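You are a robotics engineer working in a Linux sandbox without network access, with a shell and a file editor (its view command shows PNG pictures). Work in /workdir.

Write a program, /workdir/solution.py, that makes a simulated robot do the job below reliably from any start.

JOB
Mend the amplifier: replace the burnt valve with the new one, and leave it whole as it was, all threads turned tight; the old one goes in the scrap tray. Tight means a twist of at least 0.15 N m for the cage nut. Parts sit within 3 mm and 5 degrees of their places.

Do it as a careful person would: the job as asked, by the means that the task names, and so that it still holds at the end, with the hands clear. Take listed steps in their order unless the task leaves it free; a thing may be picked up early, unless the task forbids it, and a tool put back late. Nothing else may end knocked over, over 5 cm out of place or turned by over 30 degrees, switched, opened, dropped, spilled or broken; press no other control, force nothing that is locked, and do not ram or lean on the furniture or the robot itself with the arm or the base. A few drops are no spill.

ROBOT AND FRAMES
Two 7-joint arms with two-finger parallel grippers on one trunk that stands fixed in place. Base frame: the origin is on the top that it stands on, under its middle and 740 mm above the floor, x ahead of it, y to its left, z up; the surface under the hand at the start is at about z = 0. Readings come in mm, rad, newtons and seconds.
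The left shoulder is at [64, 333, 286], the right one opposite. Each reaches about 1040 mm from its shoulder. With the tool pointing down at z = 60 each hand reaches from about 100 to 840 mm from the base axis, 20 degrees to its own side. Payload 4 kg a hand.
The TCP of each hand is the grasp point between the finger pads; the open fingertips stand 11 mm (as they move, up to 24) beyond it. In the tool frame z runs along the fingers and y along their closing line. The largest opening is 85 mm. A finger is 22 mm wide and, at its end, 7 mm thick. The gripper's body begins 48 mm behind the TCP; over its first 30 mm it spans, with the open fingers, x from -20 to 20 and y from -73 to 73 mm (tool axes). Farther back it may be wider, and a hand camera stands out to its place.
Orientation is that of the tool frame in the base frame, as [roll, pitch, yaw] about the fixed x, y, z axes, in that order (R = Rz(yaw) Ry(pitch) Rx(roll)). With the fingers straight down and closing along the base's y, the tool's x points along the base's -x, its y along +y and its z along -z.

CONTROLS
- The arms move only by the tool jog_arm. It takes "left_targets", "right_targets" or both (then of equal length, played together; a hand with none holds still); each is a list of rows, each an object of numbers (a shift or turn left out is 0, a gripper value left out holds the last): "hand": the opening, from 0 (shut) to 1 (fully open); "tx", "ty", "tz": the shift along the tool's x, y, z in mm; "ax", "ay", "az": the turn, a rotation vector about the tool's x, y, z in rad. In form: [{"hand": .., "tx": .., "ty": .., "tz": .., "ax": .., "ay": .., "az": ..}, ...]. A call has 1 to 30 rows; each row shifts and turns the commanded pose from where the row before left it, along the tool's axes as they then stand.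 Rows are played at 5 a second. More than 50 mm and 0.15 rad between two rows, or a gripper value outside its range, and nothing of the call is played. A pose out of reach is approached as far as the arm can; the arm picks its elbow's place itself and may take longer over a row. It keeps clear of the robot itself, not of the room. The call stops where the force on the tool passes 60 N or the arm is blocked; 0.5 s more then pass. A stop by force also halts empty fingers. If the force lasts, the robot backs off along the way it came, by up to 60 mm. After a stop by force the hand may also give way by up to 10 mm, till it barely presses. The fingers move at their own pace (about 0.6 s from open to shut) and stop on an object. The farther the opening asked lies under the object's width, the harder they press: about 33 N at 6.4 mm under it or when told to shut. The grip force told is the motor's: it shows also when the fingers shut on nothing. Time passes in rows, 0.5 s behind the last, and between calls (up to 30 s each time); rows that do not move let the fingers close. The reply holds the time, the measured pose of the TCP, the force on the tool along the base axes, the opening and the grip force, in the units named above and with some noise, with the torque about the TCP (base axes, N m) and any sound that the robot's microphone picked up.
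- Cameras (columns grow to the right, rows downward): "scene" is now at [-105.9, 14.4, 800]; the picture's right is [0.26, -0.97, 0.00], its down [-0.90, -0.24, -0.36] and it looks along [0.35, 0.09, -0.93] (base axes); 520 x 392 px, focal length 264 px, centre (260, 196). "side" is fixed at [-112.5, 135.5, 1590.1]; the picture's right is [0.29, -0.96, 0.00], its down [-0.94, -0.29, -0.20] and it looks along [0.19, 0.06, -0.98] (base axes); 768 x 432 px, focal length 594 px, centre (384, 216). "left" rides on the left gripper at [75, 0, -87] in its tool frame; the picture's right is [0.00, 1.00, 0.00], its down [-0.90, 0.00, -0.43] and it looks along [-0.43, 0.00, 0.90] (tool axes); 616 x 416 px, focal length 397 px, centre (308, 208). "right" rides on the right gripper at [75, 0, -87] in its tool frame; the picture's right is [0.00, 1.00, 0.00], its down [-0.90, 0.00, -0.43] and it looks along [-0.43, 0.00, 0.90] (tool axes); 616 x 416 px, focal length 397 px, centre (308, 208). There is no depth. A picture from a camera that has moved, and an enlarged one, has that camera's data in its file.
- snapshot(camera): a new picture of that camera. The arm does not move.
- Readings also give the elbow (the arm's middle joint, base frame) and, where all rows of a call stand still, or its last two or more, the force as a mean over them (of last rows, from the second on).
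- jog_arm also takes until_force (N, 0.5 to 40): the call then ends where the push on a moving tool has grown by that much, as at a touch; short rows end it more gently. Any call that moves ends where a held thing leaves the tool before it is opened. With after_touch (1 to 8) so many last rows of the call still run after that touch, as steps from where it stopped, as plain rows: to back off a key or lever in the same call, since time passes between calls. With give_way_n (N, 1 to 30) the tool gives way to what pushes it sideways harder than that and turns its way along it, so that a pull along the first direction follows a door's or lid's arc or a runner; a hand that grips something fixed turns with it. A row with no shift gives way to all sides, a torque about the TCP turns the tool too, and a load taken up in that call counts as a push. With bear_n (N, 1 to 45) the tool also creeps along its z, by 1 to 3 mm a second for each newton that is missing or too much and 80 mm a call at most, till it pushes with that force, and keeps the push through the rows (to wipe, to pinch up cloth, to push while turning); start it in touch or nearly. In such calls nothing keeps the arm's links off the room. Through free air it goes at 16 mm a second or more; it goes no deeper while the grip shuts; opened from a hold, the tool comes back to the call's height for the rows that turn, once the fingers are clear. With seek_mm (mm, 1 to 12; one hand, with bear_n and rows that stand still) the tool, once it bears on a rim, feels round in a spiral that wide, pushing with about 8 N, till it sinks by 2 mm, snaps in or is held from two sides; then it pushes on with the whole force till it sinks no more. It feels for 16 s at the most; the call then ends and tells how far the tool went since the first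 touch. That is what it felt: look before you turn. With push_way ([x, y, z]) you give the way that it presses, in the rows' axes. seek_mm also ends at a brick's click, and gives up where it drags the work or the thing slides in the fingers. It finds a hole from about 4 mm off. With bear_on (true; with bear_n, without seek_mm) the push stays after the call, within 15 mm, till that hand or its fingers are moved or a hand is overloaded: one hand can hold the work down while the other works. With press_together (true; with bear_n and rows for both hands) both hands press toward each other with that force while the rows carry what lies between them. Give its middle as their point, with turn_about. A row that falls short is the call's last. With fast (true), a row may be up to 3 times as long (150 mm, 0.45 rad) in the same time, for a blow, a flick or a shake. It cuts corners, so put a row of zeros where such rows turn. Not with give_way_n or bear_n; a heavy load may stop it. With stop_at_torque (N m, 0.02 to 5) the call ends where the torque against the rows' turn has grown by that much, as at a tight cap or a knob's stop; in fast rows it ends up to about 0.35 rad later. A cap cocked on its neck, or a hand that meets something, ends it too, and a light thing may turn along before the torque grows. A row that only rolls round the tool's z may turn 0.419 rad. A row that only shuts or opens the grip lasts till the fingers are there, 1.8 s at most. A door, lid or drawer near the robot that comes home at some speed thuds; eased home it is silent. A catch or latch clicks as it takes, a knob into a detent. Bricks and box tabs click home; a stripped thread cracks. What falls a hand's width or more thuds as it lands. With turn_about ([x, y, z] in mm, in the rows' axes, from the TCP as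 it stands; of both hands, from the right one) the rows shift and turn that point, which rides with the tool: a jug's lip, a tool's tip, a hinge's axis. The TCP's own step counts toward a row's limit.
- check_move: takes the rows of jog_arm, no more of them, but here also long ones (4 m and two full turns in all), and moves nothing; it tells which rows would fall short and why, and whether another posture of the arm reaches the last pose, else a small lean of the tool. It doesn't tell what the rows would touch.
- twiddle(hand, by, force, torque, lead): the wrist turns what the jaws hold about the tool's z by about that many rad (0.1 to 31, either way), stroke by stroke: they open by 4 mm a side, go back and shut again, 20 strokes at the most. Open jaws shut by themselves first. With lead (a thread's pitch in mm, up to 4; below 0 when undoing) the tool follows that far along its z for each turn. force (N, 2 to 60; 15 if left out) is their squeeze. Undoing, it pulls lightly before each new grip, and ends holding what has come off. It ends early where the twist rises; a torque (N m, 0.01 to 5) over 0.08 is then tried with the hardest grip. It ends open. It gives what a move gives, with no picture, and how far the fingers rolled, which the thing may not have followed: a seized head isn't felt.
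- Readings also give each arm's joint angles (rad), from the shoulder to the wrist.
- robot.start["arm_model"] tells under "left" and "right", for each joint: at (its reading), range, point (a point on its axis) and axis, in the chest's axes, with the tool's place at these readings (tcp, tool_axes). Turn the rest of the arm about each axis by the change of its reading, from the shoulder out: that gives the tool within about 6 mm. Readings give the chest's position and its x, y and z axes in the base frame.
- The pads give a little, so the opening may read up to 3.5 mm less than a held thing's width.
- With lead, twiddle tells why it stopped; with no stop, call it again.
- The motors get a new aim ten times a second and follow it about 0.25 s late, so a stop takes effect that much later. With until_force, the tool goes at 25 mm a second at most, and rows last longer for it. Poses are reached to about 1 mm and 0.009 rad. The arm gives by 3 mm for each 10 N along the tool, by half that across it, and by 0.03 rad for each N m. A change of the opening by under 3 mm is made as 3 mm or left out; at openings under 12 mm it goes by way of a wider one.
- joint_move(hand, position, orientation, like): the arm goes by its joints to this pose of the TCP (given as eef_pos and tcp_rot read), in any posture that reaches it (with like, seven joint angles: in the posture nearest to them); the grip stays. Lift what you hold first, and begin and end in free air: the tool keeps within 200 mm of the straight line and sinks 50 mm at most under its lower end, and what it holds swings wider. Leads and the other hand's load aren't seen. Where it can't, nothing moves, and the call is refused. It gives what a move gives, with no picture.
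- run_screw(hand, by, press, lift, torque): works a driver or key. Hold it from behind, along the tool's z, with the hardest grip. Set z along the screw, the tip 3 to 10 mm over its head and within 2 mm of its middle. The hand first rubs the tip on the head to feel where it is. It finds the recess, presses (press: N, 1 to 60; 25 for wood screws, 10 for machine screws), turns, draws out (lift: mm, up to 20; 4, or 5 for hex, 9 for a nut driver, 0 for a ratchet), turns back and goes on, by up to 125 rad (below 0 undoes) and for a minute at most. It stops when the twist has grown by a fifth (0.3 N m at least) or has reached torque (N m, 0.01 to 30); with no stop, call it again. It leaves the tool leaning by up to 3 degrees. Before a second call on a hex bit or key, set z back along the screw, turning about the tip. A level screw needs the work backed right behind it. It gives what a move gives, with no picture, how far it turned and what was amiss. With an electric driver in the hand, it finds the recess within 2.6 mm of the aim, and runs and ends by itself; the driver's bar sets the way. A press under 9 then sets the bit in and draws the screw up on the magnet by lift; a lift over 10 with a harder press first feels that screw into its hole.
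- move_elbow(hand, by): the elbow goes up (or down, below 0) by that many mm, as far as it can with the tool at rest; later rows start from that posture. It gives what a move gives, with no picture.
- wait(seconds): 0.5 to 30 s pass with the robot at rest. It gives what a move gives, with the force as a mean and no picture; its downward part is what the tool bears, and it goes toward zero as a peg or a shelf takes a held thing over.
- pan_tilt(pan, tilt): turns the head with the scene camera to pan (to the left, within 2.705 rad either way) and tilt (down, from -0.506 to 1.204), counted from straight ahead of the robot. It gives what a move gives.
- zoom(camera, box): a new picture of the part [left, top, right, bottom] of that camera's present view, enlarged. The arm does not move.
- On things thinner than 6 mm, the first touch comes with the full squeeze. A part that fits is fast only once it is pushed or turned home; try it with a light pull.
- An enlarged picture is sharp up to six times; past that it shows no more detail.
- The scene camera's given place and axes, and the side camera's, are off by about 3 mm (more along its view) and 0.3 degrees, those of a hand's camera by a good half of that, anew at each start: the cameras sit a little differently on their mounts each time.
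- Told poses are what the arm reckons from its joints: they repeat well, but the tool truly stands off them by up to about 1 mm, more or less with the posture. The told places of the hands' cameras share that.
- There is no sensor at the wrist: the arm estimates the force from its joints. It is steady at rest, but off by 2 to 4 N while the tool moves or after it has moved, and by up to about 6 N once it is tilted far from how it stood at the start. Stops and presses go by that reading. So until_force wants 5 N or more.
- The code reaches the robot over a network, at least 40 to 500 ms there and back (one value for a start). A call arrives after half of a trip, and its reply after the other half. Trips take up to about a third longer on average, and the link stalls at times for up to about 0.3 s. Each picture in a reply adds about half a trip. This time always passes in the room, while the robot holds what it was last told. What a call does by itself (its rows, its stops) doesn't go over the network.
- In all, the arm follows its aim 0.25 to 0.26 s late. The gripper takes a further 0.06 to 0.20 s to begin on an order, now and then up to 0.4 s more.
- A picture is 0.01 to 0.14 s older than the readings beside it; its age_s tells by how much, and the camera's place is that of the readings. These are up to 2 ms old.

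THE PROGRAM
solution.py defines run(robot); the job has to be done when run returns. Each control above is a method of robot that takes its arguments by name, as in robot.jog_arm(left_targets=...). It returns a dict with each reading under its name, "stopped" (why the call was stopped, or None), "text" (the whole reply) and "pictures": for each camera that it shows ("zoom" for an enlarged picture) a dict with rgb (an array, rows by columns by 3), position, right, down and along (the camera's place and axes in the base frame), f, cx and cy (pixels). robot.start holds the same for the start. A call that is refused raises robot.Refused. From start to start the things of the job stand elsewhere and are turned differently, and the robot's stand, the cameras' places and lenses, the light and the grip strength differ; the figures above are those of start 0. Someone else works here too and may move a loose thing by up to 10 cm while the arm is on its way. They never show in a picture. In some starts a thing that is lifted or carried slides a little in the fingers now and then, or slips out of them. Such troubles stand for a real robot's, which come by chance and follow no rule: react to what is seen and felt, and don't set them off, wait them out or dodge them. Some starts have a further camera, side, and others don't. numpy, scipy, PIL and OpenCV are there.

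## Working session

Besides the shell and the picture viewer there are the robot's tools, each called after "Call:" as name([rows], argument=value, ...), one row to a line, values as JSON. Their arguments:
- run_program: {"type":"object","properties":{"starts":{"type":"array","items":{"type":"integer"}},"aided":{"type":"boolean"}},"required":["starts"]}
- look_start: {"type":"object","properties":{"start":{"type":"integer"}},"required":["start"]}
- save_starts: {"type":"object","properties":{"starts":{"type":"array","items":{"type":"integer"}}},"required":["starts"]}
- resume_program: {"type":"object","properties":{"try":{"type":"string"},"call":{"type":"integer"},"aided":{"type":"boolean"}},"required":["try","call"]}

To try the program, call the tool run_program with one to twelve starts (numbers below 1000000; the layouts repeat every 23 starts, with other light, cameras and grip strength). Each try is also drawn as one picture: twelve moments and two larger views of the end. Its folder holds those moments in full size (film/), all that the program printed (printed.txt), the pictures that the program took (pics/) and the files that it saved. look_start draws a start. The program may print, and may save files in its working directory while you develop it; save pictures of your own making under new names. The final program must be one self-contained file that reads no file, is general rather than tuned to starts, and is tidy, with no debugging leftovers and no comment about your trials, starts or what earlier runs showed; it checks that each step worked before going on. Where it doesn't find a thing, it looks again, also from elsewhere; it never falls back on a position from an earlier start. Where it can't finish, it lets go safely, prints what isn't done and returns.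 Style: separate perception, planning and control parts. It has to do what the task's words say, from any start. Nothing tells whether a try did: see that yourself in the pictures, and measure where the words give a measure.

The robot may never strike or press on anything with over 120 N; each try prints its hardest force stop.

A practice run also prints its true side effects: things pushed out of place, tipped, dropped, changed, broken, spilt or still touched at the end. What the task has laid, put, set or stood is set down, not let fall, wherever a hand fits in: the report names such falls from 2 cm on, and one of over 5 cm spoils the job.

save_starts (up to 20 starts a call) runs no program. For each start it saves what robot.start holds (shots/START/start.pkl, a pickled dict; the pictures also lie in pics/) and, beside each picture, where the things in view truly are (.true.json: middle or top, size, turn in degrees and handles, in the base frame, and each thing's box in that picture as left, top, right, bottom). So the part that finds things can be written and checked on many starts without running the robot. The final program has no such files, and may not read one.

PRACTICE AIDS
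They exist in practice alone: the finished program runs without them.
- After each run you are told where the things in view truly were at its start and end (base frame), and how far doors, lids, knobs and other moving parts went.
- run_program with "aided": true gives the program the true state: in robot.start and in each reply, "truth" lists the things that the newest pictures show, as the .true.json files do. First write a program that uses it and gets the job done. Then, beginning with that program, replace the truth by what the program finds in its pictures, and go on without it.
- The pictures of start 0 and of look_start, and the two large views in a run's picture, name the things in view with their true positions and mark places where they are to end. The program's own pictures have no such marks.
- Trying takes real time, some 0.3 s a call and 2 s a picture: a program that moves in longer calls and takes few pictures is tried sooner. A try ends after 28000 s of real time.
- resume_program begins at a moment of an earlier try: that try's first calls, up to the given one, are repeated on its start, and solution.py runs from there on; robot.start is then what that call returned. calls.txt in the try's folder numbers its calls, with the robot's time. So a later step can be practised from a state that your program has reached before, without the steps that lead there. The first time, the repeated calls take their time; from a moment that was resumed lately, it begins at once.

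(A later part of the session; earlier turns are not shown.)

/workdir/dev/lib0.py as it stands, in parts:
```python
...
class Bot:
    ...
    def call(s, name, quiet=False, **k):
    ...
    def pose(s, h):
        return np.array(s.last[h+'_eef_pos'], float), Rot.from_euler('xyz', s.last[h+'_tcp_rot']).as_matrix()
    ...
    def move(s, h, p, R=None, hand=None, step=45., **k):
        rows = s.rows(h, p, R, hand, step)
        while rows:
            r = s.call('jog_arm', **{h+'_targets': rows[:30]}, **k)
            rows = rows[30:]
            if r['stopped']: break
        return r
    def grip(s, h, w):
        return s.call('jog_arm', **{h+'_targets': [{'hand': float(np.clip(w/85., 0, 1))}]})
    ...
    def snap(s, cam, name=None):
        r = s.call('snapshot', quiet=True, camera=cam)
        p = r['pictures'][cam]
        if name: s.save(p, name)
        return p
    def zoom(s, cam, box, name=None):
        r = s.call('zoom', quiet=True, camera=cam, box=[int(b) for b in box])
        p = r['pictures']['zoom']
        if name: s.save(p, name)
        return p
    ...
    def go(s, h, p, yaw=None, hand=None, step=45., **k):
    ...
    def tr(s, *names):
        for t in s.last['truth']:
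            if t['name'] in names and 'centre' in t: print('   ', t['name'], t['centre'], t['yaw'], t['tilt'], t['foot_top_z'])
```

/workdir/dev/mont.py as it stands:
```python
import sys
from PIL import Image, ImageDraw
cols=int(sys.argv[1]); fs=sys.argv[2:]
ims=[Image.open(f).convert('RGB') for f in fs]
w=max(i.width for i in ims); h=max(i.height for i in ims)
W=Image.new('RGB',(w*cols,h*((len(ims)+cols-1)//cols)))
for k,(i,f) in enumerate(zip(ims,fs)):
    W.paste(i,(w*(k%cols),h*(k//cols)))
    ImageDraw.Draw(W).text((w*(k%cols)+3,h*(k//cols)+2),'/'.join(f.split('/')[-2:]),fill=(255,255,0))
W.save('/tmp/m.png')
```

View /tmp/m.png

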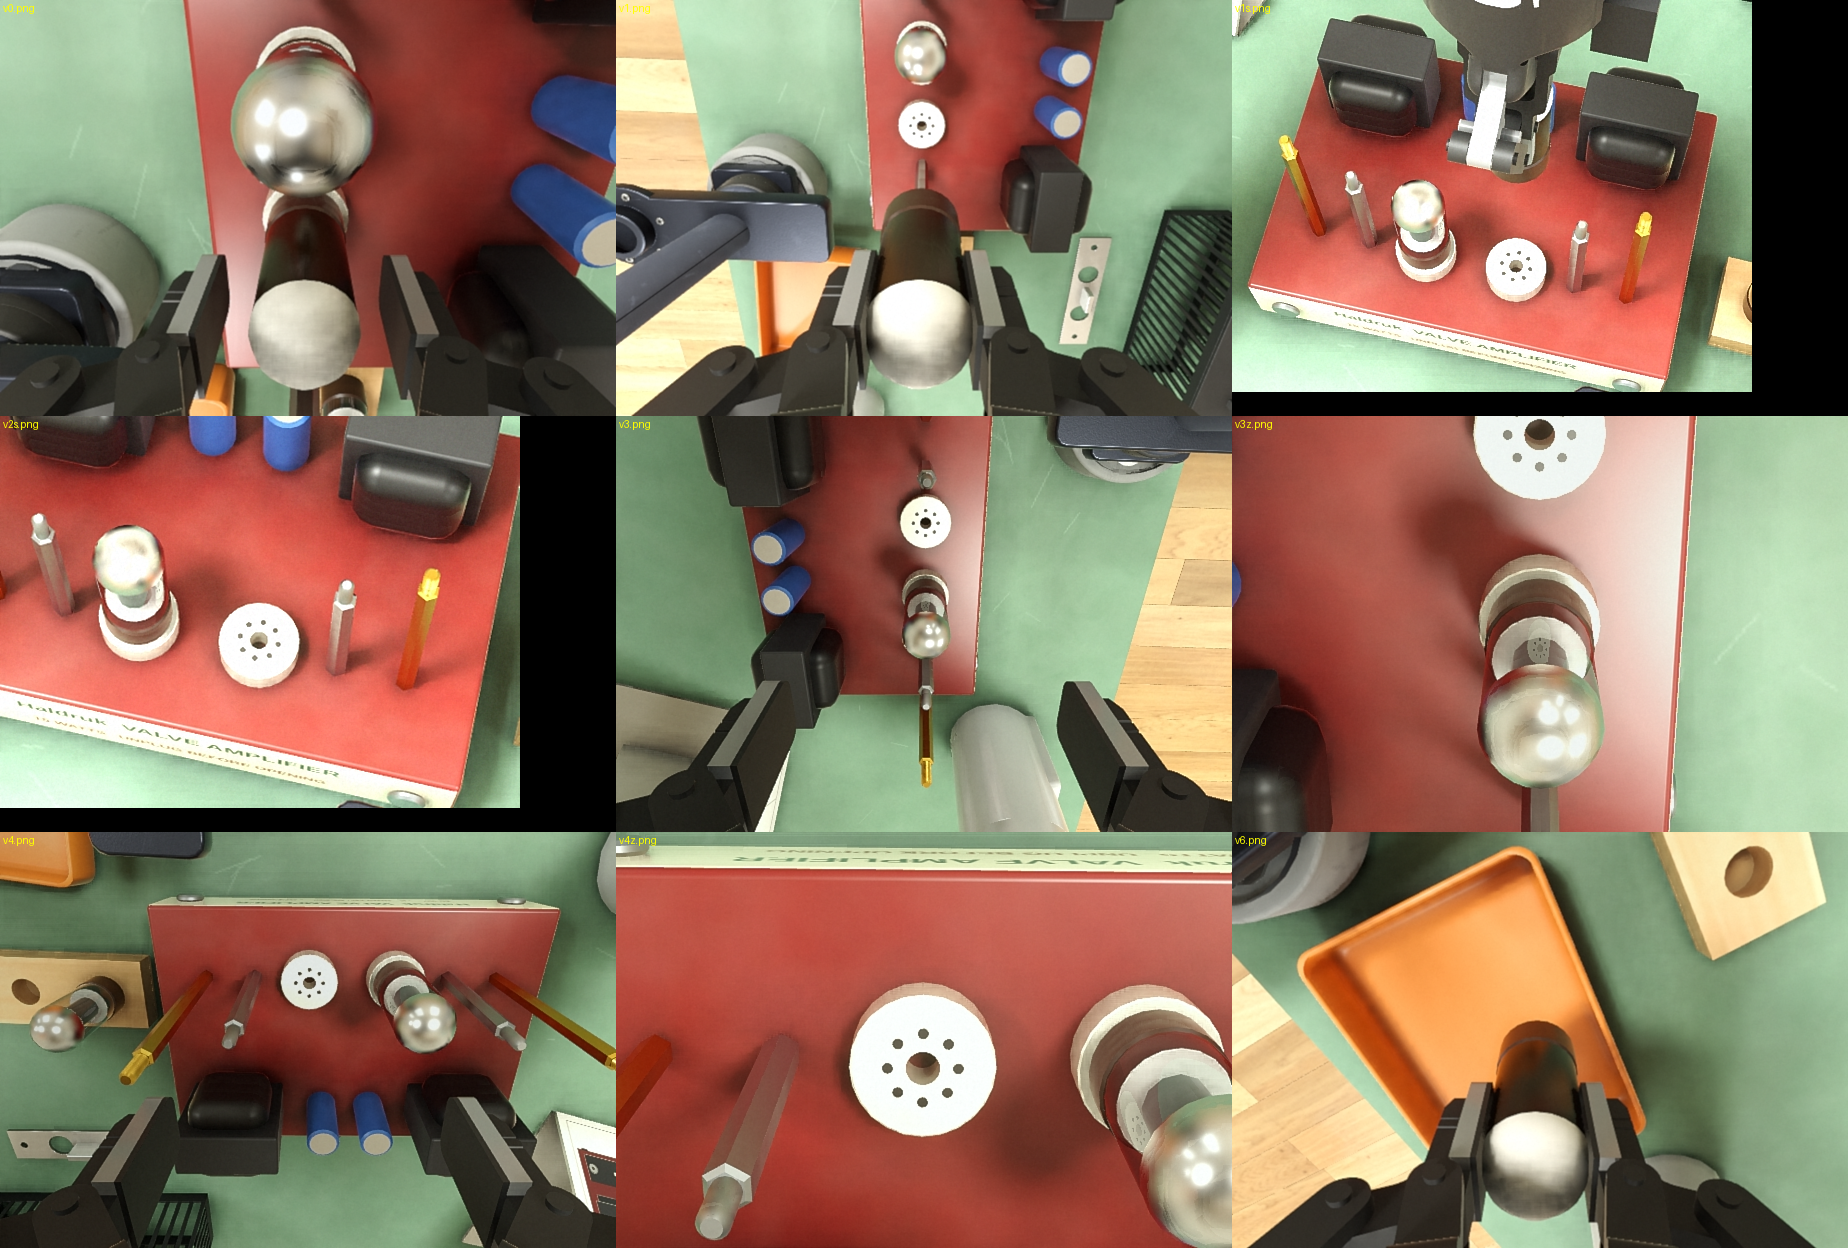

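```bash
cd /workdir/dev; cat > kin.py <<'EOF'
import numpy as np, pickle, json
from scipy.spatial.transform import Rotation as Rot
np.set_printoptions(precision=2, suppress=True, linewidth=200)
class Kin:
    def __init__(s, start, h):
        m=start['arm_model'][h]; c=np.array(start['chest position'])
        s.q0=np.array(m['at']); s.lim=np.array(m['range']); s.pt=np.array(m['point'])+c; s.ax=np.array(m['axis']); s.ax/=np.linalg.norm(s.ax,axis=1)[:,None]
        s.tcp=np.array(m['tcp'])+c; s.R=np.array(m['tool_axes']).T
    def fk(s,q):
        R=np.eye(3); t=np.zeros(3); P=[];A=[]
        for i in range(7):
            p=R@s.pt[i]+t; a=R@s.ax[i]; P.append(p);A.append(a)
            D=Rot.from_rotvec(a*(q[i]-s.q0[i])).as_matrix()
            R=D@R; t=D@(t-p)+p
        return R@s.tcp+t, R@s.R, np.array(P), np.array(A)
    def ik(s,p,R,q,it=60,pref=None):
        q=np.array(q,float)
        for _ in range(it):
            pp,RR,P,A=s.fk(q)
            e=np.r_[(p-pp)/300, Rot.from_matrix(R@RR.T).as_rotvec()]
            J=np.vstack([np.cross(A,pp-P).T/300,A.T])
            Ji=J.T@np.linalg.inv(J@J.T+1e-4*np.eye(6))
            dq=Ji@e
            g=np.zeros(7); g[2]=-0.3*q[2]
            dq+=(np.eye(7)-Ji@J)@g
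            q=np.clip(q+dq*min(1,0.4/np.abs(dq).max()),s.lim[:,0],s.lim[:,1])
        pp,RR,P,A=s.fk(q)
        return q,np.linalg.norm(pp-p),np.linalg.norm(Rot.from_matrix(R@RR.T).as_rotvec())
def down(yaw,tilt=0):
    return Rot.from_euler('z', yaw).as_matrix() @ Rot.from_euler('y',-tilt).as_matrix() @ np.diag([1., -1., -1.])
if __name__=='__main__':
    st=pickle.load(open('../shots/0/start.pkl','rb'))
    k=Kin(st,'right')
    print(k.fk([0.606, 0.424, -1.025, 1.777, 0.394, 1.166, -0.147])[:2])
    for T in [(30,-180),(55,-155),(90,-175),(135,-132),(183,-127),(154,-98)]:
        print('tray',T)
        for yaw in range(-60,241,20):
            y=np.radians(yaw)
            p=np.array([T[0]-25*np.cos(y),T[1]-25*np.sin(y),52])
            q=np.array([1.4,0,0,2.2,0,0.9,y-1.4])
            q,_,_=k.ik(p+[0,0,200],down(y),q,20)
            for f in np.linspace(0,1,5):
                q,e,a=k.ik(p+[0,0,200*(1-f)],down(y,np.radians(55)*f),q,12)
            print('  ',yaw,q,round(e,1),round(a,2),k.fk(q)[2][[3,5]].round().tolist())
EOF
python3 kin.py
```

```text
(array([145.28,  42.21, 239.89]), array([[-0.03,  1.  ,  0.  ],
       [ 1.  ,  0.03, -0.  ],
       [-0.  ,  0.  , -1.  ]]))
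tray (30, -180)
   -60 [ 2.01  0.94  0.05  1.92  0.08  1.23 -3.05] 0.0 0.02 [[-79.0, -19.0, 532.0], [-109.0, 61.0, 230.0]]
   -40 [ 2.22  0.93  0.03  1.98  0.2   1.18 -3.05] 0.0 0.01 [[-141.0, -58.0, 536.0], [-183.0, -1.0, 230.0]]
   -20 [ 2.46  0.92  0.03  2.07  0.31  1.09 -3.05] 0.0 0.01 [[-196.0, -114.0, 540.0], [-232.0, -85.0, 230.0]]
   0 [ 2.73  0.91  0.06  2.2   0.41  0.97 -3.05] 0.0 0.02 [[-242.0, -191.0, 544.0], [-249.0, -180.0, 230.0]]
   20 [ 3.05  0.92  0.13  2.35  0.5   0.8  -3.05] 0.0 0.04 [[-273.0, -295.0, 541.0], [-232.0, -275.0, 230.0]]
   40 [ 3.05  0.94  0.12  2.53  0.68  0.61 -3.05] 42.4 0.26 [[-277.0, -295.0, 535.0], [-176.0, -289.0, 237.0]]
   60 [ 3.05  1.08 -0.14  2.53  1.49  0.73 -3.05] 102.7 0.77 [[-308.0, -292.0, 485.0], [-169.0, -336.0, 207.0]]
   80 [ 1.51 -2.2  -0.75  2.53 -0.69  1.75 -0.27] 118.1 0.21 [[48.0, -668.0, 35.0], [-72.0, -528.0, 290.0]]
   100 [ 1.79 -2.2  -0.11  2.53 -0.08  1.7  -0.05] 169.1 0.15 [[138.0, -661.0, 38.0], [90.0, -566.0, 334.0]]
   120 [ 2.01 -2.2   0.7   2.53  0.67  1.75  0.21] 142.2 0.24 [[211.0, -638.0, 42.0], [259.0, -478.0, 308.0]]
   140 [-0.46  1.11 -0.38  2.53 -0.48  0.27  3.05] 89.5 0.14 [[395.0, -502.0, 473.0], [286.0, -366.0, 212.0]]
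   160 [ 0.01  1.   -0.28  2.52 -0.54  0.53  3.05] 0.0 0.06 [[414.0, -331.0, 514.0], [292.0, -275.0, 230.0]]
   180 [ 0.43  0.93 -0.15  2.36 -0.5   0.78  3.05] 0.0 0.04 [[369.0, -195.0, 538.0], [309.0, -180.0, 230.0]]
   200 [ 0.76  0.91 -0.06  2.21 -0.41  0.95  3.05] 0.0 0.02 [[305.0, -104.0, 543.0], [292.0, -85.0, 230.0]]
   220 [ 1.04  0.92 -0.03  2.09 -0.32  1.08  3.05] 0.0 0.01 [[235.0, -44.0, 541.0], [244.0, -1.0, 230.0]]
   240 [ 1.28  0.93 -0.02  1.99 -0.21  1.17  3.05] 0.0 0.01 [[163.0, -8.0, 536.0], [169.0, 61.0, 230.0]]
tray (55, -155)
   -60 [ 1.92  0.95  0.02  1.87  0.15  1.27 -3.05] 0.0 0.01 [[-51.0, -5.0, 529.0], [-84.0, 86.0, 230.0]]
   -40 [ 2.12  0.94  0.01  1.96  0.28  1.19 -3.05] 0.0 0.0 [[-114.0, -38.0, 534.0], [-158.0, 24.0, 230.0]]
   -20 [ 2.36  0.92  0.02  2.08  0.4   1.09 -3.05] 0.0 0.01 [[-173.0, -90.0, 541.0], [-207.0, -60.0, 230.0]]
   0 [ 2.64  0.91  0.07  2.23  0.51  0.93 -3.05] 0.0 0.03 [[-228.0, -165.0, 544.0], [-224.0, -155.0, 230.0]]
   20 [ 3.    0.93  0.2   2.41  0.61  0.72 -3.05] 0.0 0.06 [[-274.0, -275.0, 536.0], [-207.0, -250.0, 230.0]]
   40 [ 3.05  1.05  0.43  2.53  0.83  0.33 -3.05] 50.1 0.24 [[-304.0, -292.0, 493.0], [-158.0, -235.0, 221.0]]
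   60 [ 3.05  1.18 -0.22  2.53  1.56  0.88 -3.05] 123.1 0.91 [[-326.0, -291.0, 447.0], [-160.0, -351.0, 188.0]]
   80 [ 1.57 -2.2  -0.78  2.53 -0.67  1.66 -0.25] 152.7 0.29 [[68.0, -668.0, 35.0], [-64.0, -533.0, 286.0]]
   100 [ 1.68 -2.2   0.59  2.53  0.58  1.66  0.12] 182.8 0.28 [[102.0, -670.0, 41.0], [184.0, -543.0, 317.0]]
   120 [ 1.73 -1.89  1.88  2.53  1.38  1.07  0.79] 147.0 0.29 [[136.0, -724.0, 158.0], [267.0, -440.0, 194.0]]
   140 [-0.35  1.09 -0.43  2.53 -0.63  0.33  3.05] 47.0 0.08 [[407.0, -463.0, 482.0], [291.0, -334.0, 220.0]]
   160 [ 0.13  0.96 -0.22  2.43 -0.61  0.67  3.05] 0.0 0.06 [[401.0, -292.0, 530.0], [317.0, -250.0, 230.0]]
   180 [ 0.5   0.92 -0.09  2.25 -0.52  0.9   3.05] 0.0 0.03 [[355.0, -175.0, 543.0], [334.0, -155.0, 230.0]]
   200 [ 0.79  0.92 -0.02  2.1  -0.41  1.06  3.05] 0.0 0.01 [[299.0, -96.0, 541.0], [317.0, -60.0, 230.0]]
   220 [ 1.03  0.94 -0.    1.98 -0.3   1.18  3.05] 0.0 0.0 [[238.0, -42.0, 535.0], [269.0, 24.0, 230.0]]
   240 [ 1.24  0.95 -0.02  1.88 -0.17  1.26  3.05] 0.0 0.01 [[176.0, -7.0, 529.0], [194.0, 86.0, 230.0]]
tray (90, -175)
   -60 [ 1.85  0.93  0.02  1.97  0.22  1.18 -3.05] 0.0 0.01 [[-28.0, -3.0, 535.0], [-49.0, 66.0, 230.0]]
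   -40 [ 2.09  0.92  0.02  2.07  0.33  1.09 -3.05] 0.0 0.01 [[-100.0, -36.0, 541.0], [-123.0, 4.0, 230.0]]
   -20 [ 2.36  0.91  0.06  2.2   0.43  0.96 -3.05] 0.0 0.02 [[-172.0, -92.0, 544.0], [-172.0, -80.0, 230.0]]
   0 [ 2.69  0.92  0.15  2.36  0.52  0.79 -3.05] 0.0 0.04 [[-239.0, -179.0, 540.0], [-189.0, -175.0, 230.0]]
   20 [ 3.05  0.98  0.28  2.53  0.59  0.54 -3.05] 6.0 0.07 [[-288.0, -294.0, 519.0], [-169.0, -261.0, 230.0]]
   40 [ 3.05  1.42  0.83  2.53  0.63 -0.25 -2.91] 156.0 0.37 [[-354.0, -286.0, 344.0], [-108.0, -178.0, 181.0]]
   60 [ 1.19 -2.2  -0.78  2.53 -0.7   1.72 -0.28] 124.3 0.23 [[-58.0, -646.0, 35.0], [-130.0, -472.0, 286.0]]
   80 [ 1.46 -2.2  -0.05  2.53 -0.    1.68 -0.04] 176.2 0.17 [[28.0, -669.0, 38.0], [23.0, -565.0, 335.0]]
   100 [ 1.59 -2.2   0.85  2.53  0.77  1.73  0.27] 137.9 0.28 [[76.0, -673.0, 42.0], [203.0, -535.0, 294.0]]
   120 [-0.78  1.11 -0.4   2.53 -0.52  0.28  3.05] 81.4 0.13 [[322.0, -600.0, 474.0], [264.0, -434.0, 213.0]]
   140 [-0.31  0.99 -0.27  2.5  -0.56  0.56  3.05] 0.0 0.06 [[393.0, -442.0, 518.0], [303.0, -354.0, 230.0]]
   160 [ 0.1   0.93 -0.13  2.34 -0.5   0.8   3.05] 0.0 0.04 [[395.0, -303.0, 539.0], [352.0, -270.0, 230.0]]
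   180 [ 0.42  0.91 -0.05  2.19 -0.42  0.98  3.05] 0.0 0.02 [[366.0, -199.0, 543.0], [369.0, -175.0, 230.0]]
   200 [ 0.69  0.92 -0.02  2.06 -0.31  1.1   3.05] 0.0 0.01 [[322.0, -121.0, 540.0], [352.0, -80.0, 230.0]]
   220 [ 0.92  0.94 -0.02  1.97 -0.2   1.19  3.05] 0.0 0.01 [[269.0, -63.0, 535.0], [304.0, 4.0, 230.0]]
   240 [ 1.13  0.95 -0.04  1.91 -0.07  1.24  3.05] 0.0 0.02 [[210.0, -22.0, 531.0], [229.0, 66.0, 230.0]]
tray (135, -132)
   -60 [ 1.72  0.96  0.01  1.86  0.32  1.26 -3.01] 0.0 0.0 [[15.0, 11.0, 528.0], [-4.0, 109.0, 230.0]]
   -40 [ 1.92  0.93  0.01  2.01  0.46  1.14 -3.02] 0.0 0.0 [[-52.0, -12.0, 537.0], [-78.0, 47.0, 230.0]]
   -20 [ 2.17  0.91  0.05  2.18  0.61  0.98 -3.05] 0.0 0.02 [[-122.0, -52.0, 544.0], [-127.0, -37.0, 230.0]]
   0 [ 2.53  0.93  0.21  2.39  0.75  0.72 -3.05] 0.0 0.07 [[-213.0, -130.0, 536.0], [-144.0, -132.0, 230.0]]
   20 [ 3.05  1.09  0.57  2.53  0.84  0.28 -3.05] 52.6 0.1 [[-313.0, -291.0, 477.0], [-149.0, -213.0, 220.0]]
   40 [ 3.05  1.22  0.    2.53  1.63  0.7  -3.05] 152.1 1.09 [[-334.0, -290.0, 429.0], [-154.0, -312.0, 172.0]]
   60 [ 1.44 -1.9  -1.78  2.53 -1.37  1.09 -0.65] 217.9 0.43 [[22.0, -724.0, 142.0], [-118.0, -446.0, 185.0]]
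   80 [ 0.76 -2.01  2.09  2.53  1.58  1.26  0.76] 223.7 0.48 [[-207.0, -606.0, 113.0], [98.0, -536.0, 146.0]]
   100 [-0.85  1.24 -0.16  2.53 -1.58  0.49  3.05] 147.0 1.11 [[318.0, -633.0, 423.0], [222.0, -470.0, 172.0]]
   120 [-0.6   1.11 -0.53  2.53 -0.81  0.3   3.05] 26.8 0.08 [[367.0, -547.0, 475.0], [287.0, -376.0, 224.0]]
   140 [-0.09  0.94 -0.19  2.36 -0.73  0.74  3.05] 0.0 0.07 [[397.0, -364.0, 536.0], [348.0, -311.0, 230.0]]
   160 [ 0.26  0.91 -0.04  2.17 -0.6   0.99  3.05] 0.0 0.01 [[383.0, -248.0, 543.0], [397.0, -227.0, 230.0]]
   180 [ 0.51  0.93 -0.    1.99 -0.45  1.15  3.03] 0.0 0.0 [[358.0, -171.0, 537.0], [414.0, -132.0, 229.0]]
   200 [ 0.71  0.96 -0.    1.85 -0.31  1.27  3.02] 0.0 0.0 [[325.0, -109.0, 527.0], [397.0, -37.0, 229.0]]
   220 [ 0.91  0.98 -0.    1.75 -0.18  1.36  3.05] 0.0 0.0 [[278.0, -56.0, 518.0], [349.0, 47.0, 229.0]]
   240 [ 1.08  1.   -0.05  1.7  -0.03  1.4   3.05] 0.0 0.02 [[231.0, -20.0, 513.0], [274.0, 109.0, 230.0]]
tray (183, -127)
   -60 [ 1.61  0.96  0.01  1.86  0.41  1.25 -2.98] 0.0 0.0 [[52.0, 14.0, 528.0], [44.0, 114.0, 230.0]]
   -40 [ 1.81  0.93  0.01  2.04  0.58  1.1  -3.01] 0.0 0.0 [[-13.0, -2.0, 539.0], [-30.0, 52.0, 230.0]]
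   -20 [ 2.07  0.91  0.09  2.24  0.75  0.91 -3.05] 0.0 0.04 [[-93.0, -35.0, 544.0], [-79.0, -32.0, 230.0]]
   0 [ 2.5   0.98  0.37  2.48  0.93  0.55 -3.05] 0.0 0.13 [[-217.0, -116.0, 519.0], [-96.0, -127.0, 230.0]]
   20 [ 2.59  1.13  0.06  2.53  1.56  0.73 -3.05] 98.1 0.86 [[-260.0, -125.0, 465.0], [-126.0, -204.0, 192.0]]
   40 [ 2.72  1.34 -0.28  2.53  1.64  1.09 -3.05] 175.7 1.1 [[-311.0, -158.0, 384.0], [-141.0, -296.0, 158.0]]
   60 [ 1.01 -2.2   0.41  2.53  0.41  1.43  0.04] 269.4 0.44 [[-118.0, -622.0, 41.0], [-3.0, -565.0, 328.0]]
   80 [-0.72  1.28  0.21  2.53 -1.63  1.    3.05] 181.1 1.08 [[360.0, -600.0, 406.0], [192.0, -495.0, 162.0]]
   100 [-0.57  1.11 -0.15  2.53 -1.52  0.64  3.05] 84.1 0.8 [[375.0, -538.0, 472.0], [264.0, -428.0, 199.0]]
   120 [-0.39  0.98 -0.32  2.44 -0.89  0.6   3.05] 0.0 0.11 [[380.0, -468.0, 522.0], [322.0, -368.0, 230.0]]
   140 [ 0.02  0.91 -0.07  2.22 -0.72  0.94  3.05] 0.0 0.03 [[393.0, -329.0, 543.0], [396.0, -306.0, 230.0]]
   160 [ 0.27  0.93 -0.    2.01 -0.55  1.12  3.01] 0.0 0.0 [[387.0, -246.0, 538.0], [445.0, -222.0, 229.0]]
   180 [ 0.46  0.96 -0.    1.84 -0.39  1.27  2.98] 0.0 0.0 [[372.0, -181.0, 526.0], [462.0, -127.0, 229.0]]
   200 [ 0.66  1.   -0.    1.71 -0.25  1.38  3.01] 0.0 0.0 [[343.0, -119.0, 514.0], [445.0, -32.0, 229.0]]
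   220 [ 0.84  1.02 -0.01  1.62 -0.11  1.45  3.05] 0.0 0.01 [[304.0, -67.0, 506.0], [397.0, 52.0, 230.0]]
   240 [ 0.98  1.03 -0.08  1.59  0.06  1.48  3.05] 0.0 0.04 [[264.0, -32.0, 502.0], [322.0, 114.0, 230.0]]
tray (154, -98)
   -60 [ 1.67  0.99  0.01  1.75  0.36  1.34 -2.97] 0.0 0.0 [[31.0, 20.0, 518.0], [15.0, 143.0, 230.0]]
   -40 [ 1.86  0.95  0.01  1.92  0.51  1.2  -2.97] 0.0 0.0 [[-31.0, -1.0, 532.0], [-59.0, 81.0, 230.0]]
   -20 [ 2.05  0.92  0.01  2.12  0.7   1.04 -3.05] 0.0 0.0 [[-89.0, -31.0, 542.0], [-108.0, -3.0, 230.0]]
   0 [ 2.38  0.92  0.19  2.35  0.88  0.77 -3.05] 0.0 0.08 [[-180.0, -95.0, 539.0], [-125.0, -98.0, 230.0]]
   20 [ 2.73  1.04  0.34  2.53  1.38  0.51 -3.05] 41.0 0.53 [[-271.0, -179.0, 496.0], [-125.0, -183.0, 218.0]]
   40 [ 2.63  1.27 -0.22  2.53  1.67  1.09 -3.05] 135.0 0.98 [[-287.0, -128.0, 411.0], [-140.0, -263.0, 168.0]]
   60 [ 0.75 -1.15 -2.46  2.53 -0.37 -0.28 -1.92] 349.5 0.56 [[-209.0, -606.0, 455.0], [-156.0, -406.0, 218.0]]
   80 [ 1.25 -1.62  2.57  2.53 -0.67 -0.57  3.05] 332.1 0.71 [[-56.0, -735.0, 270.0], [125.0, -517.0, 134.0]]
   100 [-0.27  1.2   0.14  2.53 -1.64  0.99  3.05] 126.2 0.93 [[437.0, -439.0, 437.0], [263.0, -412.0, 176.0]]
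   120 [-0.44  1.08 -0.52  2.53 -1.08  0.36  3.05] 0.4 0.22 [[393.0, -492.0, 486.0], [293.0, -339.0, 230.0]]
   140 [ 0.06  0.92 -0.14  2.29 -0.83  0.83  3.05] 0.0 0.06 [[395.0, -314.0, 541.0], [367.0, -277.0, 230.0]]
   160 [ 0.36  0.92 -0.01  2.07 -0.65  1.07  3.03] 0.0 0.0 [[376.0, -217.0, 540.0], [416.0, -193.0, 229.0]]
   180 [ 0.55  0.95 -0.    1.88 -0.47  1.23  2.97] 0.0 0.0 [[355.0, -155.0, 529.0], [433.0, -98.0, 229.0]]
   200 [ 0.74  0.99 -0.    1.72 -0.32  1.36  2.98] 0.0 0.0 [[324.0, -96.0, 515.0], [416.0, -3.0, 229.0]]
   220 [ 0.93  1.03 -0.    1.61 -0.19  1.46  3.03] 0.0 0.0 [[281.0, -46.0, 504.0], [368.0, 81.0, 229.0]]
   240 [ 1.08  1.04 -0.05  1.55 -0.02  1.51  3.05] 0.0 0.02 [[236.0, -11.0, 497.0], [293.0, 143.0, 230.0]]
```

```bash
cd /workdir/dev; cat >> lib0.py <<'EOF'
def tilted(yaw, tilt, roll=0):
    return Rot.from_euler('z', yaw, degrees=True).as_matrix() @ Rot.from_euler('y', -tilt, degrees=True).as_matrix() @ np.diag([1., -1., -1.]) @ Rot.from_euler('z', roll, degrees=True).as_matrix()
EOF
cat > e7.py <<'EOF'
def run(robot):
    b = Bot(robot)
    h='right'
    b.call('wait', seconds=0.5)
    b.go(h,[100,-160,260],155)
    print(b.last['right_joint angles'])
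    R=tilted(170,55,15)
    b.move(h,[55,-160,200],R)
    print(b.last['right_joint angles'])
    b.move(h,[55,-160,75],R)
    print(b.last['right_joint angles'])
    b.snap(h,'t0'); b.tr('burnt valve')
    b.move(h,[55,-160,35],R,step=2,until_force=5)
    b.snap(h,'t1'); b.tr('burnt valve')
    b.snap('scene','t2')
    b.grip(h,45)
    b.snap(h,'t3'); b.tr('burnt valve')
    p,_=b.pose(h)
    b.move(h,p-R[:,2]*40+[0,0,10],R)
    b.move(h,[150,-170,260],R)
    b.go(h,[175,-76,220],92,hand=50/85)
    b.snap(h,'t4'); b.tr('burnt valve','new valve')
    b.go(h,[175,-76,83],0+45,step=25)
    b.snap(h,'t5')
    b.grip(h,0)
    b.go(h,[175,-76,110],45,step=5)
    b.go(h,[175,-76,260],45)
    b.snap(h,'t6'); b.tr('new valve')
    b.go(h,[300,0,400],90)
    b.move(h,[300,0,400],tilted(90,80))
    b.snap('scene','t7')
    b.snap('left','t8')
    print(b.last['truth'])
EOF
cat lib0.py e7.py > ../solution.py
```

```text
(no output)
```

Call:
resume_program(try="010_start0", call=186, aided=true)

```text
start 0: the program ran to its end; ended at 644 s after 24 calls; force stops 0; side effects: amp valve new is still touched; picture: runs/011_start0/film.png
truly, at the start (base frame, mm): amplifier chassis middle [186.0, 109.0, 94.0], turned -88.0 degrees; valve cage middle [143.0, 107.0, 128.0], turned -88.0 degrees; new valve middle [175.0, -76.0, 55.0], turned -180.0 degrees; cage nut middle [139.0, 203.0, 184.0], turned -88.0 degrees; cage nut middle [146.0, 11.0, 184.0], turned -88.0 degrees; scrap tray top [30.0, -151.0, 2.0], turned -95.0 degrees
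truly, at the end (base frame, mm): amplifier chassis middle [186.0, 109.0, 94.0], turned -88.0 degrees; valve clamp middle [340.0, -129.0, 11.0], turned -88.0 degrees; valve cage middle [440.0, -129.0, 73.0], turned -88.0 degrees; good valve middle [142.0, 135.0, 102.0], turned -88.0 degrees; new valve middle [300.0, 28.0, 395.0], turned -170.0 degrees; clamp cap middle [460.0, -329.0, 9.0], turned -150.0 degrees; clamp cap middle [400.0, -300.0, 9.0], turned -150.0 degrees; cage nut middle [307.0, -364.0, 12.0], turned -55.0 degrees; cage nut middle [330.0, -281.0, 8.0], turned 92.0 degrees; burnt valve middle [34.0, -150.0, 19.0], turned -102.0 degrees; scrap tray top [30.0, -151.0, 2.0], turned -95.0 degrees; valve stand middle [175.0, -106.0, 11.0], turned -90.0 degrees
 mF=None stopped None [] []
[17] jog_arm t=633.6 right p=[175.6, -75.8, 83.3] r=[3.14, -0.002, 0.789] F=[-0.4, 0.0, 1.9] M=[-0.04, 0.06, 0.16] w=29.5 g=33.5 mF=[-0.52, 0.0, 1.88] stopped None [] []
[18] jog_arm t=635.7 right p=[175.1, -76.6, 110.9] r=[3.14, -0.002, 0.789] F=[0.5, 0.0, -1.2] M=[-0.1, 0.26, 0.05] w=29.5 g=32.7 mF=None stopped None [] []
[19] jog_arm t=637.4 right p=[175.7, -75.2, 260.2] r=[-3.138, 0.004, 0.78] F=[0.2, -1.1, -0.4] M=[0.08, 0.01, 0.09] w=29.5 g=32.9 mF=None stopped None [] []
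    new valve [175.0, -76.0, 232.0] 179.0 1 [187.0, 277.0]
[21] jog_arm t=640.1 right p=[300.1, -1.0, 399.7] r=[3.141, -0.002, 1.571] F=[-1.6, 0.1, -1.5] M=[-0.03, -0.02, 0.17] w=29.5 g=32.9 mF=None stopped None [] []
[22] jog_arm t=643.2 right p=[300.3, -0.1, 400.6] r=[3.131, -1.4, 1.581] F=[-0.2, 2.4, 3.1] M=[-0.7, 0.32, 0.09] w=29.5 g=32.9 mF=None stopped None [] []
[{'name': 'amplifier chassis', 'centre': [186.0, 109.0, 94.0], 'size': [260.0, 184.0, 188.0], 'yaw': -88.0, 'tilt': 0, 'foot_top_z': [0.0, 188.0]}, {'name': 'valve clamp', 'centre': [340.0, -129.0, 11.0], 'size': [152.0, 34.0, 22.0], 'yaw': -88.0, 'tilt': 0, 'foot_top_z': [0.0, 22.0]}, {'name': 'valve cage', 'centre': [440.0, -129.0, 73.0], 'size': [226.0, 68.0, 145.0], 'yaw': -88.0, 'tilt': 0, 'foot_top_z': [0.0, 145.0]}, {'name': 'good valve', 'centre': [142.0, 135.0, 102.0], 'size': [31.0, 31.0, 90.0], 'yaw': -88.0, 'tilt': 0, 'foot_top_z': [57.0, 147.0]}, {'name': 'new valve', 'centre': [300.0, 28.0, 395.0], 'size': [31.0, 31.0, 90.0], 'yaw': -170.0, 'tilt': 80, 'foot_top_z': [365.0, 424.0]}, {'name': 'clamp cap', 'centre': [460.0, -329.0, 9.0], 'size': [17.0, 16.0, 18.0], 'yaw': -150.0, 'tilt': 0, 'foot_top_z': [0.0, 18.0]}, {'name': 'clamp cap', 'centre': [400.0, -300.0, 9.0], 'size': [17.0, 16.0, 18.0], 'yaw': -150.0, 'tilt': 0, 'foot_top_z': [0.0, 18.0]}, {'name': 'cage nut', 'centre': [307.0, -364.0, 12.0], 'size': [25.0, 24.0, 15.0], 'yaw': -55.0, 'tilt': 90, 'foot_top_z': [-4.0, 27.0]}, {'name': 'cage nut', 'centre': [330.0, -281.0, 8.0], 'size': [25.0, 24.0, 15.0], 'yaw': 92.0, 'tilt': 0, 'foot_top_z': [0.0, 15.0]}, {'name': 'burnt valve', 'centre': [34.0, -150.0, 19.0], 'size': [31.0, 31.0, 90.0], 'yaw': -102.0, 'tilt': 91, 'foot_top_z': [-3.0, 41.0]}, {'name': 'scrap tray', 'top': [30.0, -151.0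, 2.0], 'size': [150.0, 110.0], 'yaw': -95.0}, {'name': 'valve stand', 'centre': [175.0, -106.0, 11.0], 'size': [120.0, 54.0, 22.0], 'yaw': -90.0, 'tilt': 0, 'foot_top_z': [0.0, 22.0]}]
```

```bash
cd /workdir; cat runs/011_start0/printed.txt | cut -c1-250 | head -22; cd runs/011_start0;  python3 ../../dev/mont.py 3 t1.png t2.png t3.png t4.png t5.png t6.png t7.png t8.png
```

```text
[1] wait t=607.2 right p=[60.4, -149.8, 290.0] r=[3.14, 0.002, 1.047] F=[0.1, -0.8, -0.4] M=[0.01, 0.17, 0.19] w=28.8 g=33.0 mF=[-0.05, -0.79, -0.35] stopped None [] []
[2] jog_arm t=610.4 right p=[100.0, -159.8, 260.4] r=[-3.14, -0.004, 2.705] F=[-0.7, -0.6, 0.5] M=[-0.07, 0.14, 0.02] w=28.8 g=33.2 mF=None stopped None [] []
[0.616, -0.318, -0.482, 2.229, -0.161, 1.203, 1.686]
[3] jog_arm t=612.9 right p=[55.5, -160.2, 199.7] r=[-2.792, -0.909, 2.529] F=[0.8, -1.2, 2.5] M=[0.0, -0.19, -0.09] w=28.8 g=32.7 mF=None stopped None [] []
[0.419, 0.403, -0.061, 2.384, -0.538, 1.237, 2.635]
[4] jog_arm t=614.6 right p=[54.0, -160.3, 74.8] r=[-2.786, -0.914, 2.531] F=[0.2, -0.2, 2.9] M=[-0.12, -0.13, 0.24] w=28.8 g=33.0 mF=None stopped None [] []
[0.302, 0.871, -0.229, 2.417, -0.576, 0.752, 2.789]
    burnt valve [31.0, -156.0, 59.0] -35.0 55 [18.0, 100.0]
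[6] jog_arm t=619.0 right p=[55.2, -159.1, 50.9] r=[-2.784, -0.92, 2.534] F=[0.4, -0.2, 3.5] M=[0.04, -0.07, 0.03] w=28.8 g=33.2 mF=None stopped stopped in row 15 (right hand): the force on the tool changed by as much as was asked; the commanded pose
    burnt valve [32.0, -155.0, 35.0] -35.0 56 [-6.0, 76.0]
[9] jog_arm t=621.6 right p=[55.2, -159.2, 50.8] r=[-2.789, -0.916, 2.534] F=[-0.1, -0.5, 2.5] M=[0.09, -0.1, 0.04] w=44.8 g=0.0 mF=[0.11, -0.46, 2.63] stopped None [] []
    burnt valve [34.0, -150.0, 19.0] -102.0 91 [-3.0, 41.0]
[11] jog_arm t=623.7 right p=[87.6, -164.9, 84.2] r=[-2.791, -0.915, 2.534] F=[0.1, 1.1, 2.4] M=[-0.15, -0.1, 0.05] w=44.8 g=0.1 mF=None stopped None [] []
[12] jog_arm t=625.6 right p=[148.7, -169.5, 260.5] r=[-2.791, -0.904, 2.531] F=[0.0, 0.7, 2.6] M=[-0.07, -0.13, 0.22] w=44.8 g=0.1 mF=None stopped None [] []
[13] jog_arm t=629.0 right p=[175.0, -75.9, 219.3] r=[-3.134, 0.0, 1.602] F=[-1.4, -0.2, -0.8] M=[-0.1, -0.08, 0.16] w=50.0 g=0.0 mF=None stopped None [] []
    new valve [175.0, -76.0, 55.0] -180.0 0 [10.0, 100.0]
    burnt valve [34.0, -150.0, 19.0] -102.0 91 [-3.0, 41.0]
[15] jog_arm t=631.7 right p=[175.6, -75.8, 83.4] r=[3.14, -0.002, 0.789] F=[-0.5, -0.2, 1.9] M=[0.0, 0.1, 0.15] w=50.0 g=0.0 mF=None stopped None [] []
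[17] jog_arm t=633.6 right p=[175.6, -75.8, 83.3] r=[3.14, -0.002, 0.789] F=[-0.4, 0.0, 1.9] M=[-0.04, 0.06, 0.16] w=29.5 g=33.5 mF=[-0.52, 0.0, 1.88] stopped None [] []
[18] jog_arm t=635.7 right p=[175.1, -76.6, 110.9] r=[3.14, -0.002, 0.789] F=[0.5, 0.0, -1.2] M=[-0.1, 0.26, 0.05] w=29.5 g=32.7 mF=None stopped None [] []
[19] jog_arm t=637.4 right p=[175.7, -75.2, 260.2] r=[-3.138, 0.004, 0.78] F=[0.2, -1.1, -0.4] M=[0.08, 0.01, 0.09] w=29.5 g=32.9 mF=None stopped None [] []
    new valve [175.0, -76.0, 232.0] 179.0 1 [187.0, 277.0]
```

View /tmp/m.png

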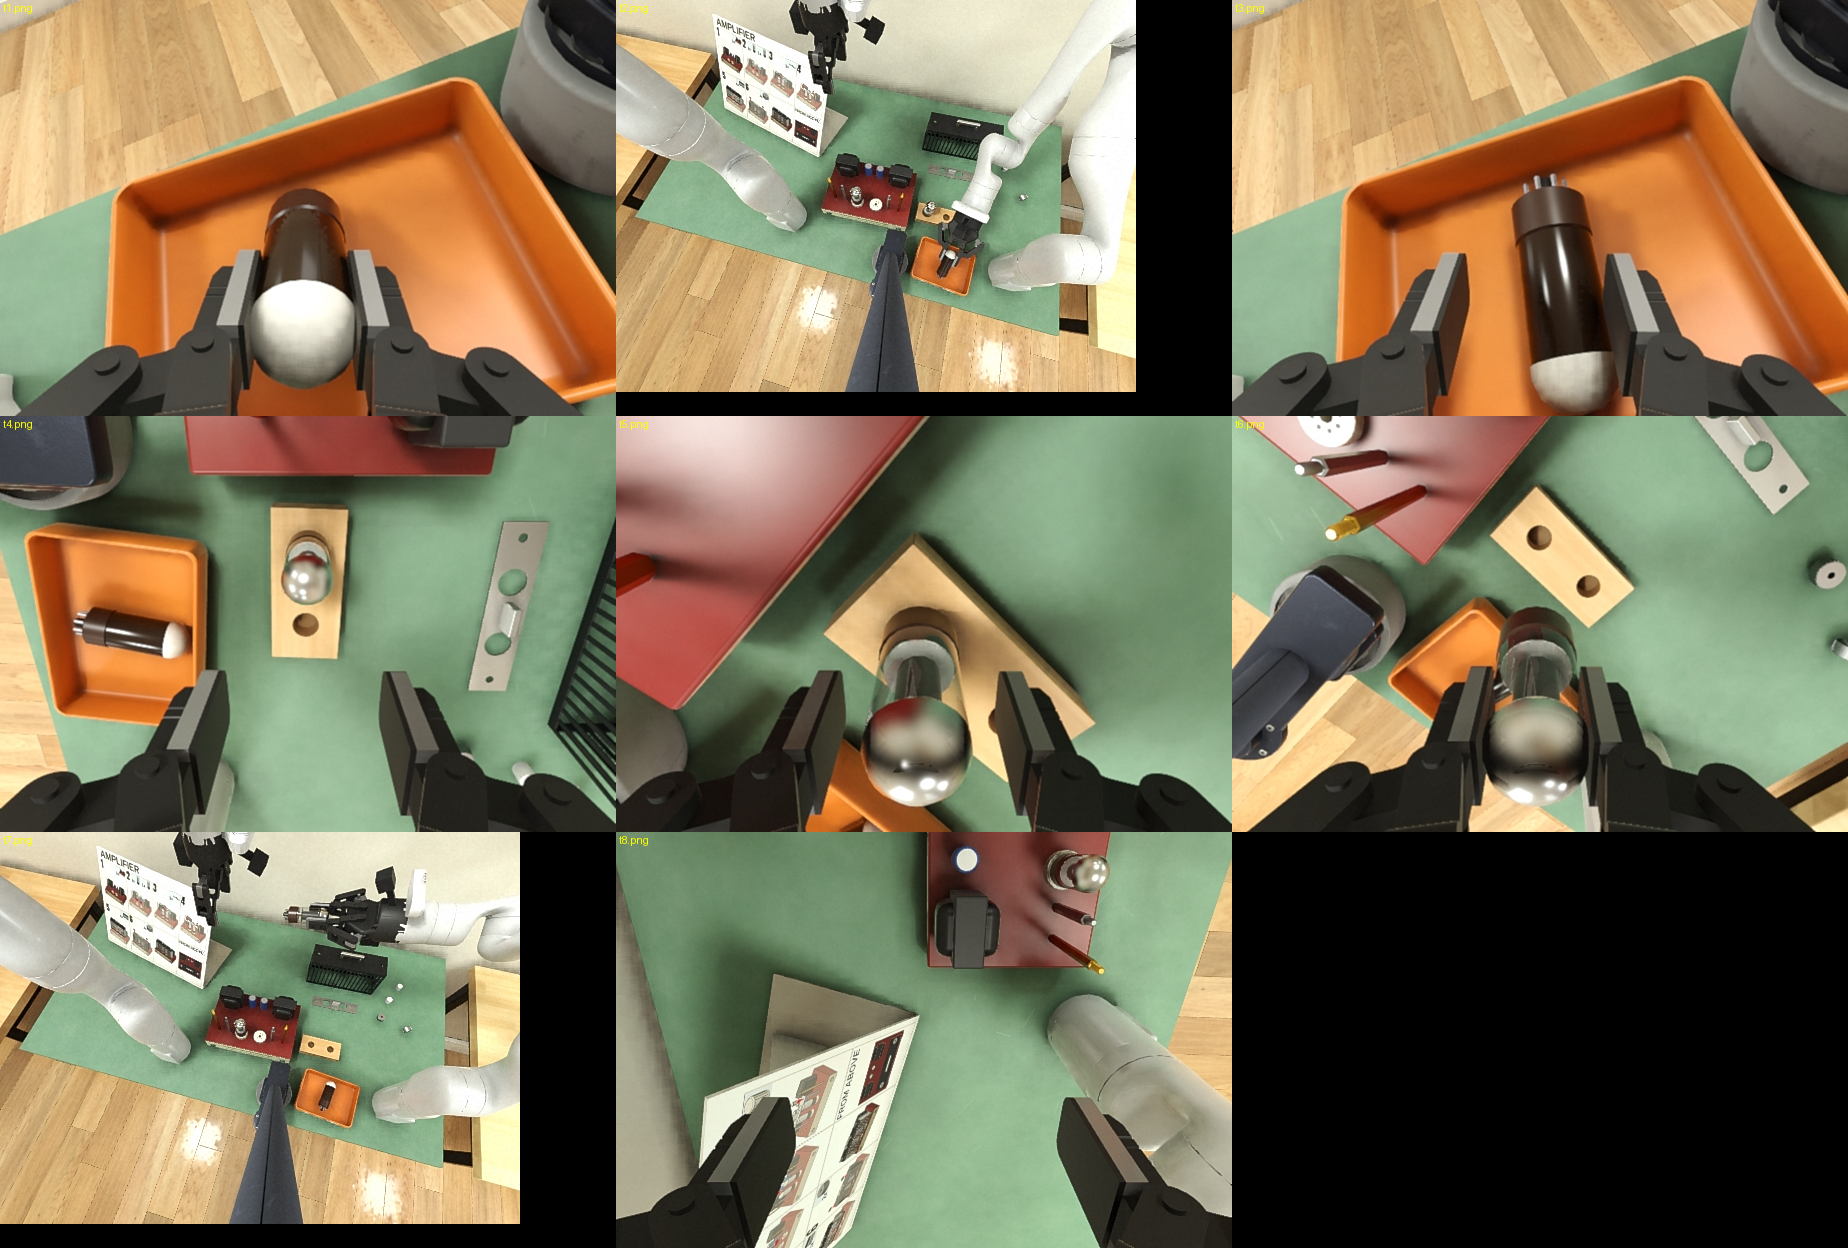

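```bash
cd /workdir/dev; cat > e8.py <<'EOF'
def proj(p, X):
    d=np.array(X)-p['position']; z=d@p['along']
    return np.array([p['cx']+p['f']*(d@p['right'])/z, p['cy']+p['f']*(d@p['down'])/z])
def run(robot):
    b = Bot(robot)
    h='right'
    b.call('wait', seconds=0.5)
    b.go('left',[300,230,420],-70)
    b.move('left',[300,200,330],tilted(-90,80,-20))
    p=b.snap('left','u0')
    c=proj(p,[300,68,388]); print(c)
    b.zoom('left',[c[0]-60,c[1]-45,c[0]+60,c[1]+45],'u1')
    b.move('left',[320,260,420],tilted(-70,0))
    b.move(h,[300,0,400],tilted(90,0))
    b.go(h,[144,79,290],115)
    b.go(h,[144,79,160],115)
    b.go(h,[144,79,148],115)
    b.snap(h,'u2'); b.tr('new valve')
    b.go(h,[144,79,120],115,step=1,until_force=6)
    b.tr('new valve')
    for i in range(8):
        r=b.call('jog_arm', right_targets=[{'tz':1.5}])
        if r['right_ft_force'][2]>38: break
    b.snap(h,'u3'); b.tr('new valve')
EOF
cat lib0.py e8.py > ../solution.py
```

```text
(no output)
```

Call:
resume_program(try="011_start0", call=210, aided=true)

```text
start 0: the program crashed; ended at 651 s after 5 calls; force stops 0; side effects: amp valve new is still touched; picture: runs/012_start0/film.png
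truly, at the start (base frame, mm): amplifier chassis middle [186.0, 109.0, 94.0], turned -88.0 degrees; valve cage middle [143.0, 107.0, 128.0], turned -88.0 degrees; new valve middle [175.0, -76.0, 55.0], turned -180.0 degrees; cage nut middle [139.0, 203.0, 184.0], turned -88.0 degrees; cage nut middle [146.0, 11.0, 184.0], turned -88.0 degrees; scrap tray top [30.0, -151.0, 2.0], turned -95.0 degrees
truly, at the end (base frame, mm): amplifier chassis middle [186.0, 109.0, 94.0], turned -88.0 degrees; valve clamp middle [340.0, -129.0, 11.0], turned -88.0 degrees; valve cage middle [440.0, -129.0, 73.0], turned -88.0 degrees; good valve middle [142.0, 135.0, 102.0], turned -88.0 degrees; new valve middle [300.0, 28.0, 395.0], turned -170.0 degrees; clamp cap middle [460.0, -329.0, 9.0], turned -150.0 degrees; clamp cap middle [400.0, -300.0, 9.0], turned -150.0 degrees; cage nut middle [307.0, -364.0, 12.0], turned -55.0 degrees; cage nut middle [330.0, -281.0, 8.0], turned 92.0 degrees; burnt valve middle [34.0, -150.0, 19.0], turned -102.0 degrees; scrap tray top [30.0, -151.0, 2.0], turned -95.0 degrees; amplifier leaflet middle [426.0, 497.0, 133.0], turned -105.0 degrees; valve stand middle [175.0, -106.0, 11.0], turned -90.0 degrees
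[1] wait t=645.7 right p=[300.2, 0.3, 400.1] r=[3.129, -1.396, 1.583] F=[-0.2, 2.4, 3.0] M=[-0.71, 0.32, 0.09] w=29.5 g=33.2 mF=[-0.2, 2.38, 3.12] stopped None [] []
[2] jog_arm t=647.3 left p=[300.3, 230.3, 419.7] r=[-3.14, -0.002, -1.218] F=[-0.1, 0.6, -1.3] M=[-0.14, 0.0, -0.08] w=85.1 g=0.0 mF=None stopped None [] []
[3] jog_arm t=650.2 left p=[299.9, 200.4, 330.8] r=[2.042, -1.184, -0.438] F=[-0.9, 1.0, 1.7] M=[0.38, -0.05, 0.25] w=85.1 g=0.0 mF=None stopped None [] []
[365.69  18.24]
Traceback (most recent call last):
  File "solution.py", line 104, in run
    b.zoom('left',[c[0]-60,c[1]-45,c[0]+60,c[1]+45],'u1')
    ~~~~~~^^^^^^^^^^^^^^^^^^^^^^^^^^^^^^^^^^^^^^^^^^^^^^^
  File "solution.py", line 61, in zoom
    r = s.call('zoom', quiet=True, camera=cam, box=[int(b) for b in box])
  File "solution.py", line 15, in call
    r = getattr(s.r, name)(**k)
Refused: -26 is not a number from 0 to 416
```

```bash
cd /workdir/dev; sed -i "s/b.move('left',\[300,200,330\],tilted(-90,80,-20))/b.move('left',[300,180,375],tilted(-90,100,-20))/" e8.py; cat lib0.py e8.py > ../solution.py
```

```text
(no output)
```

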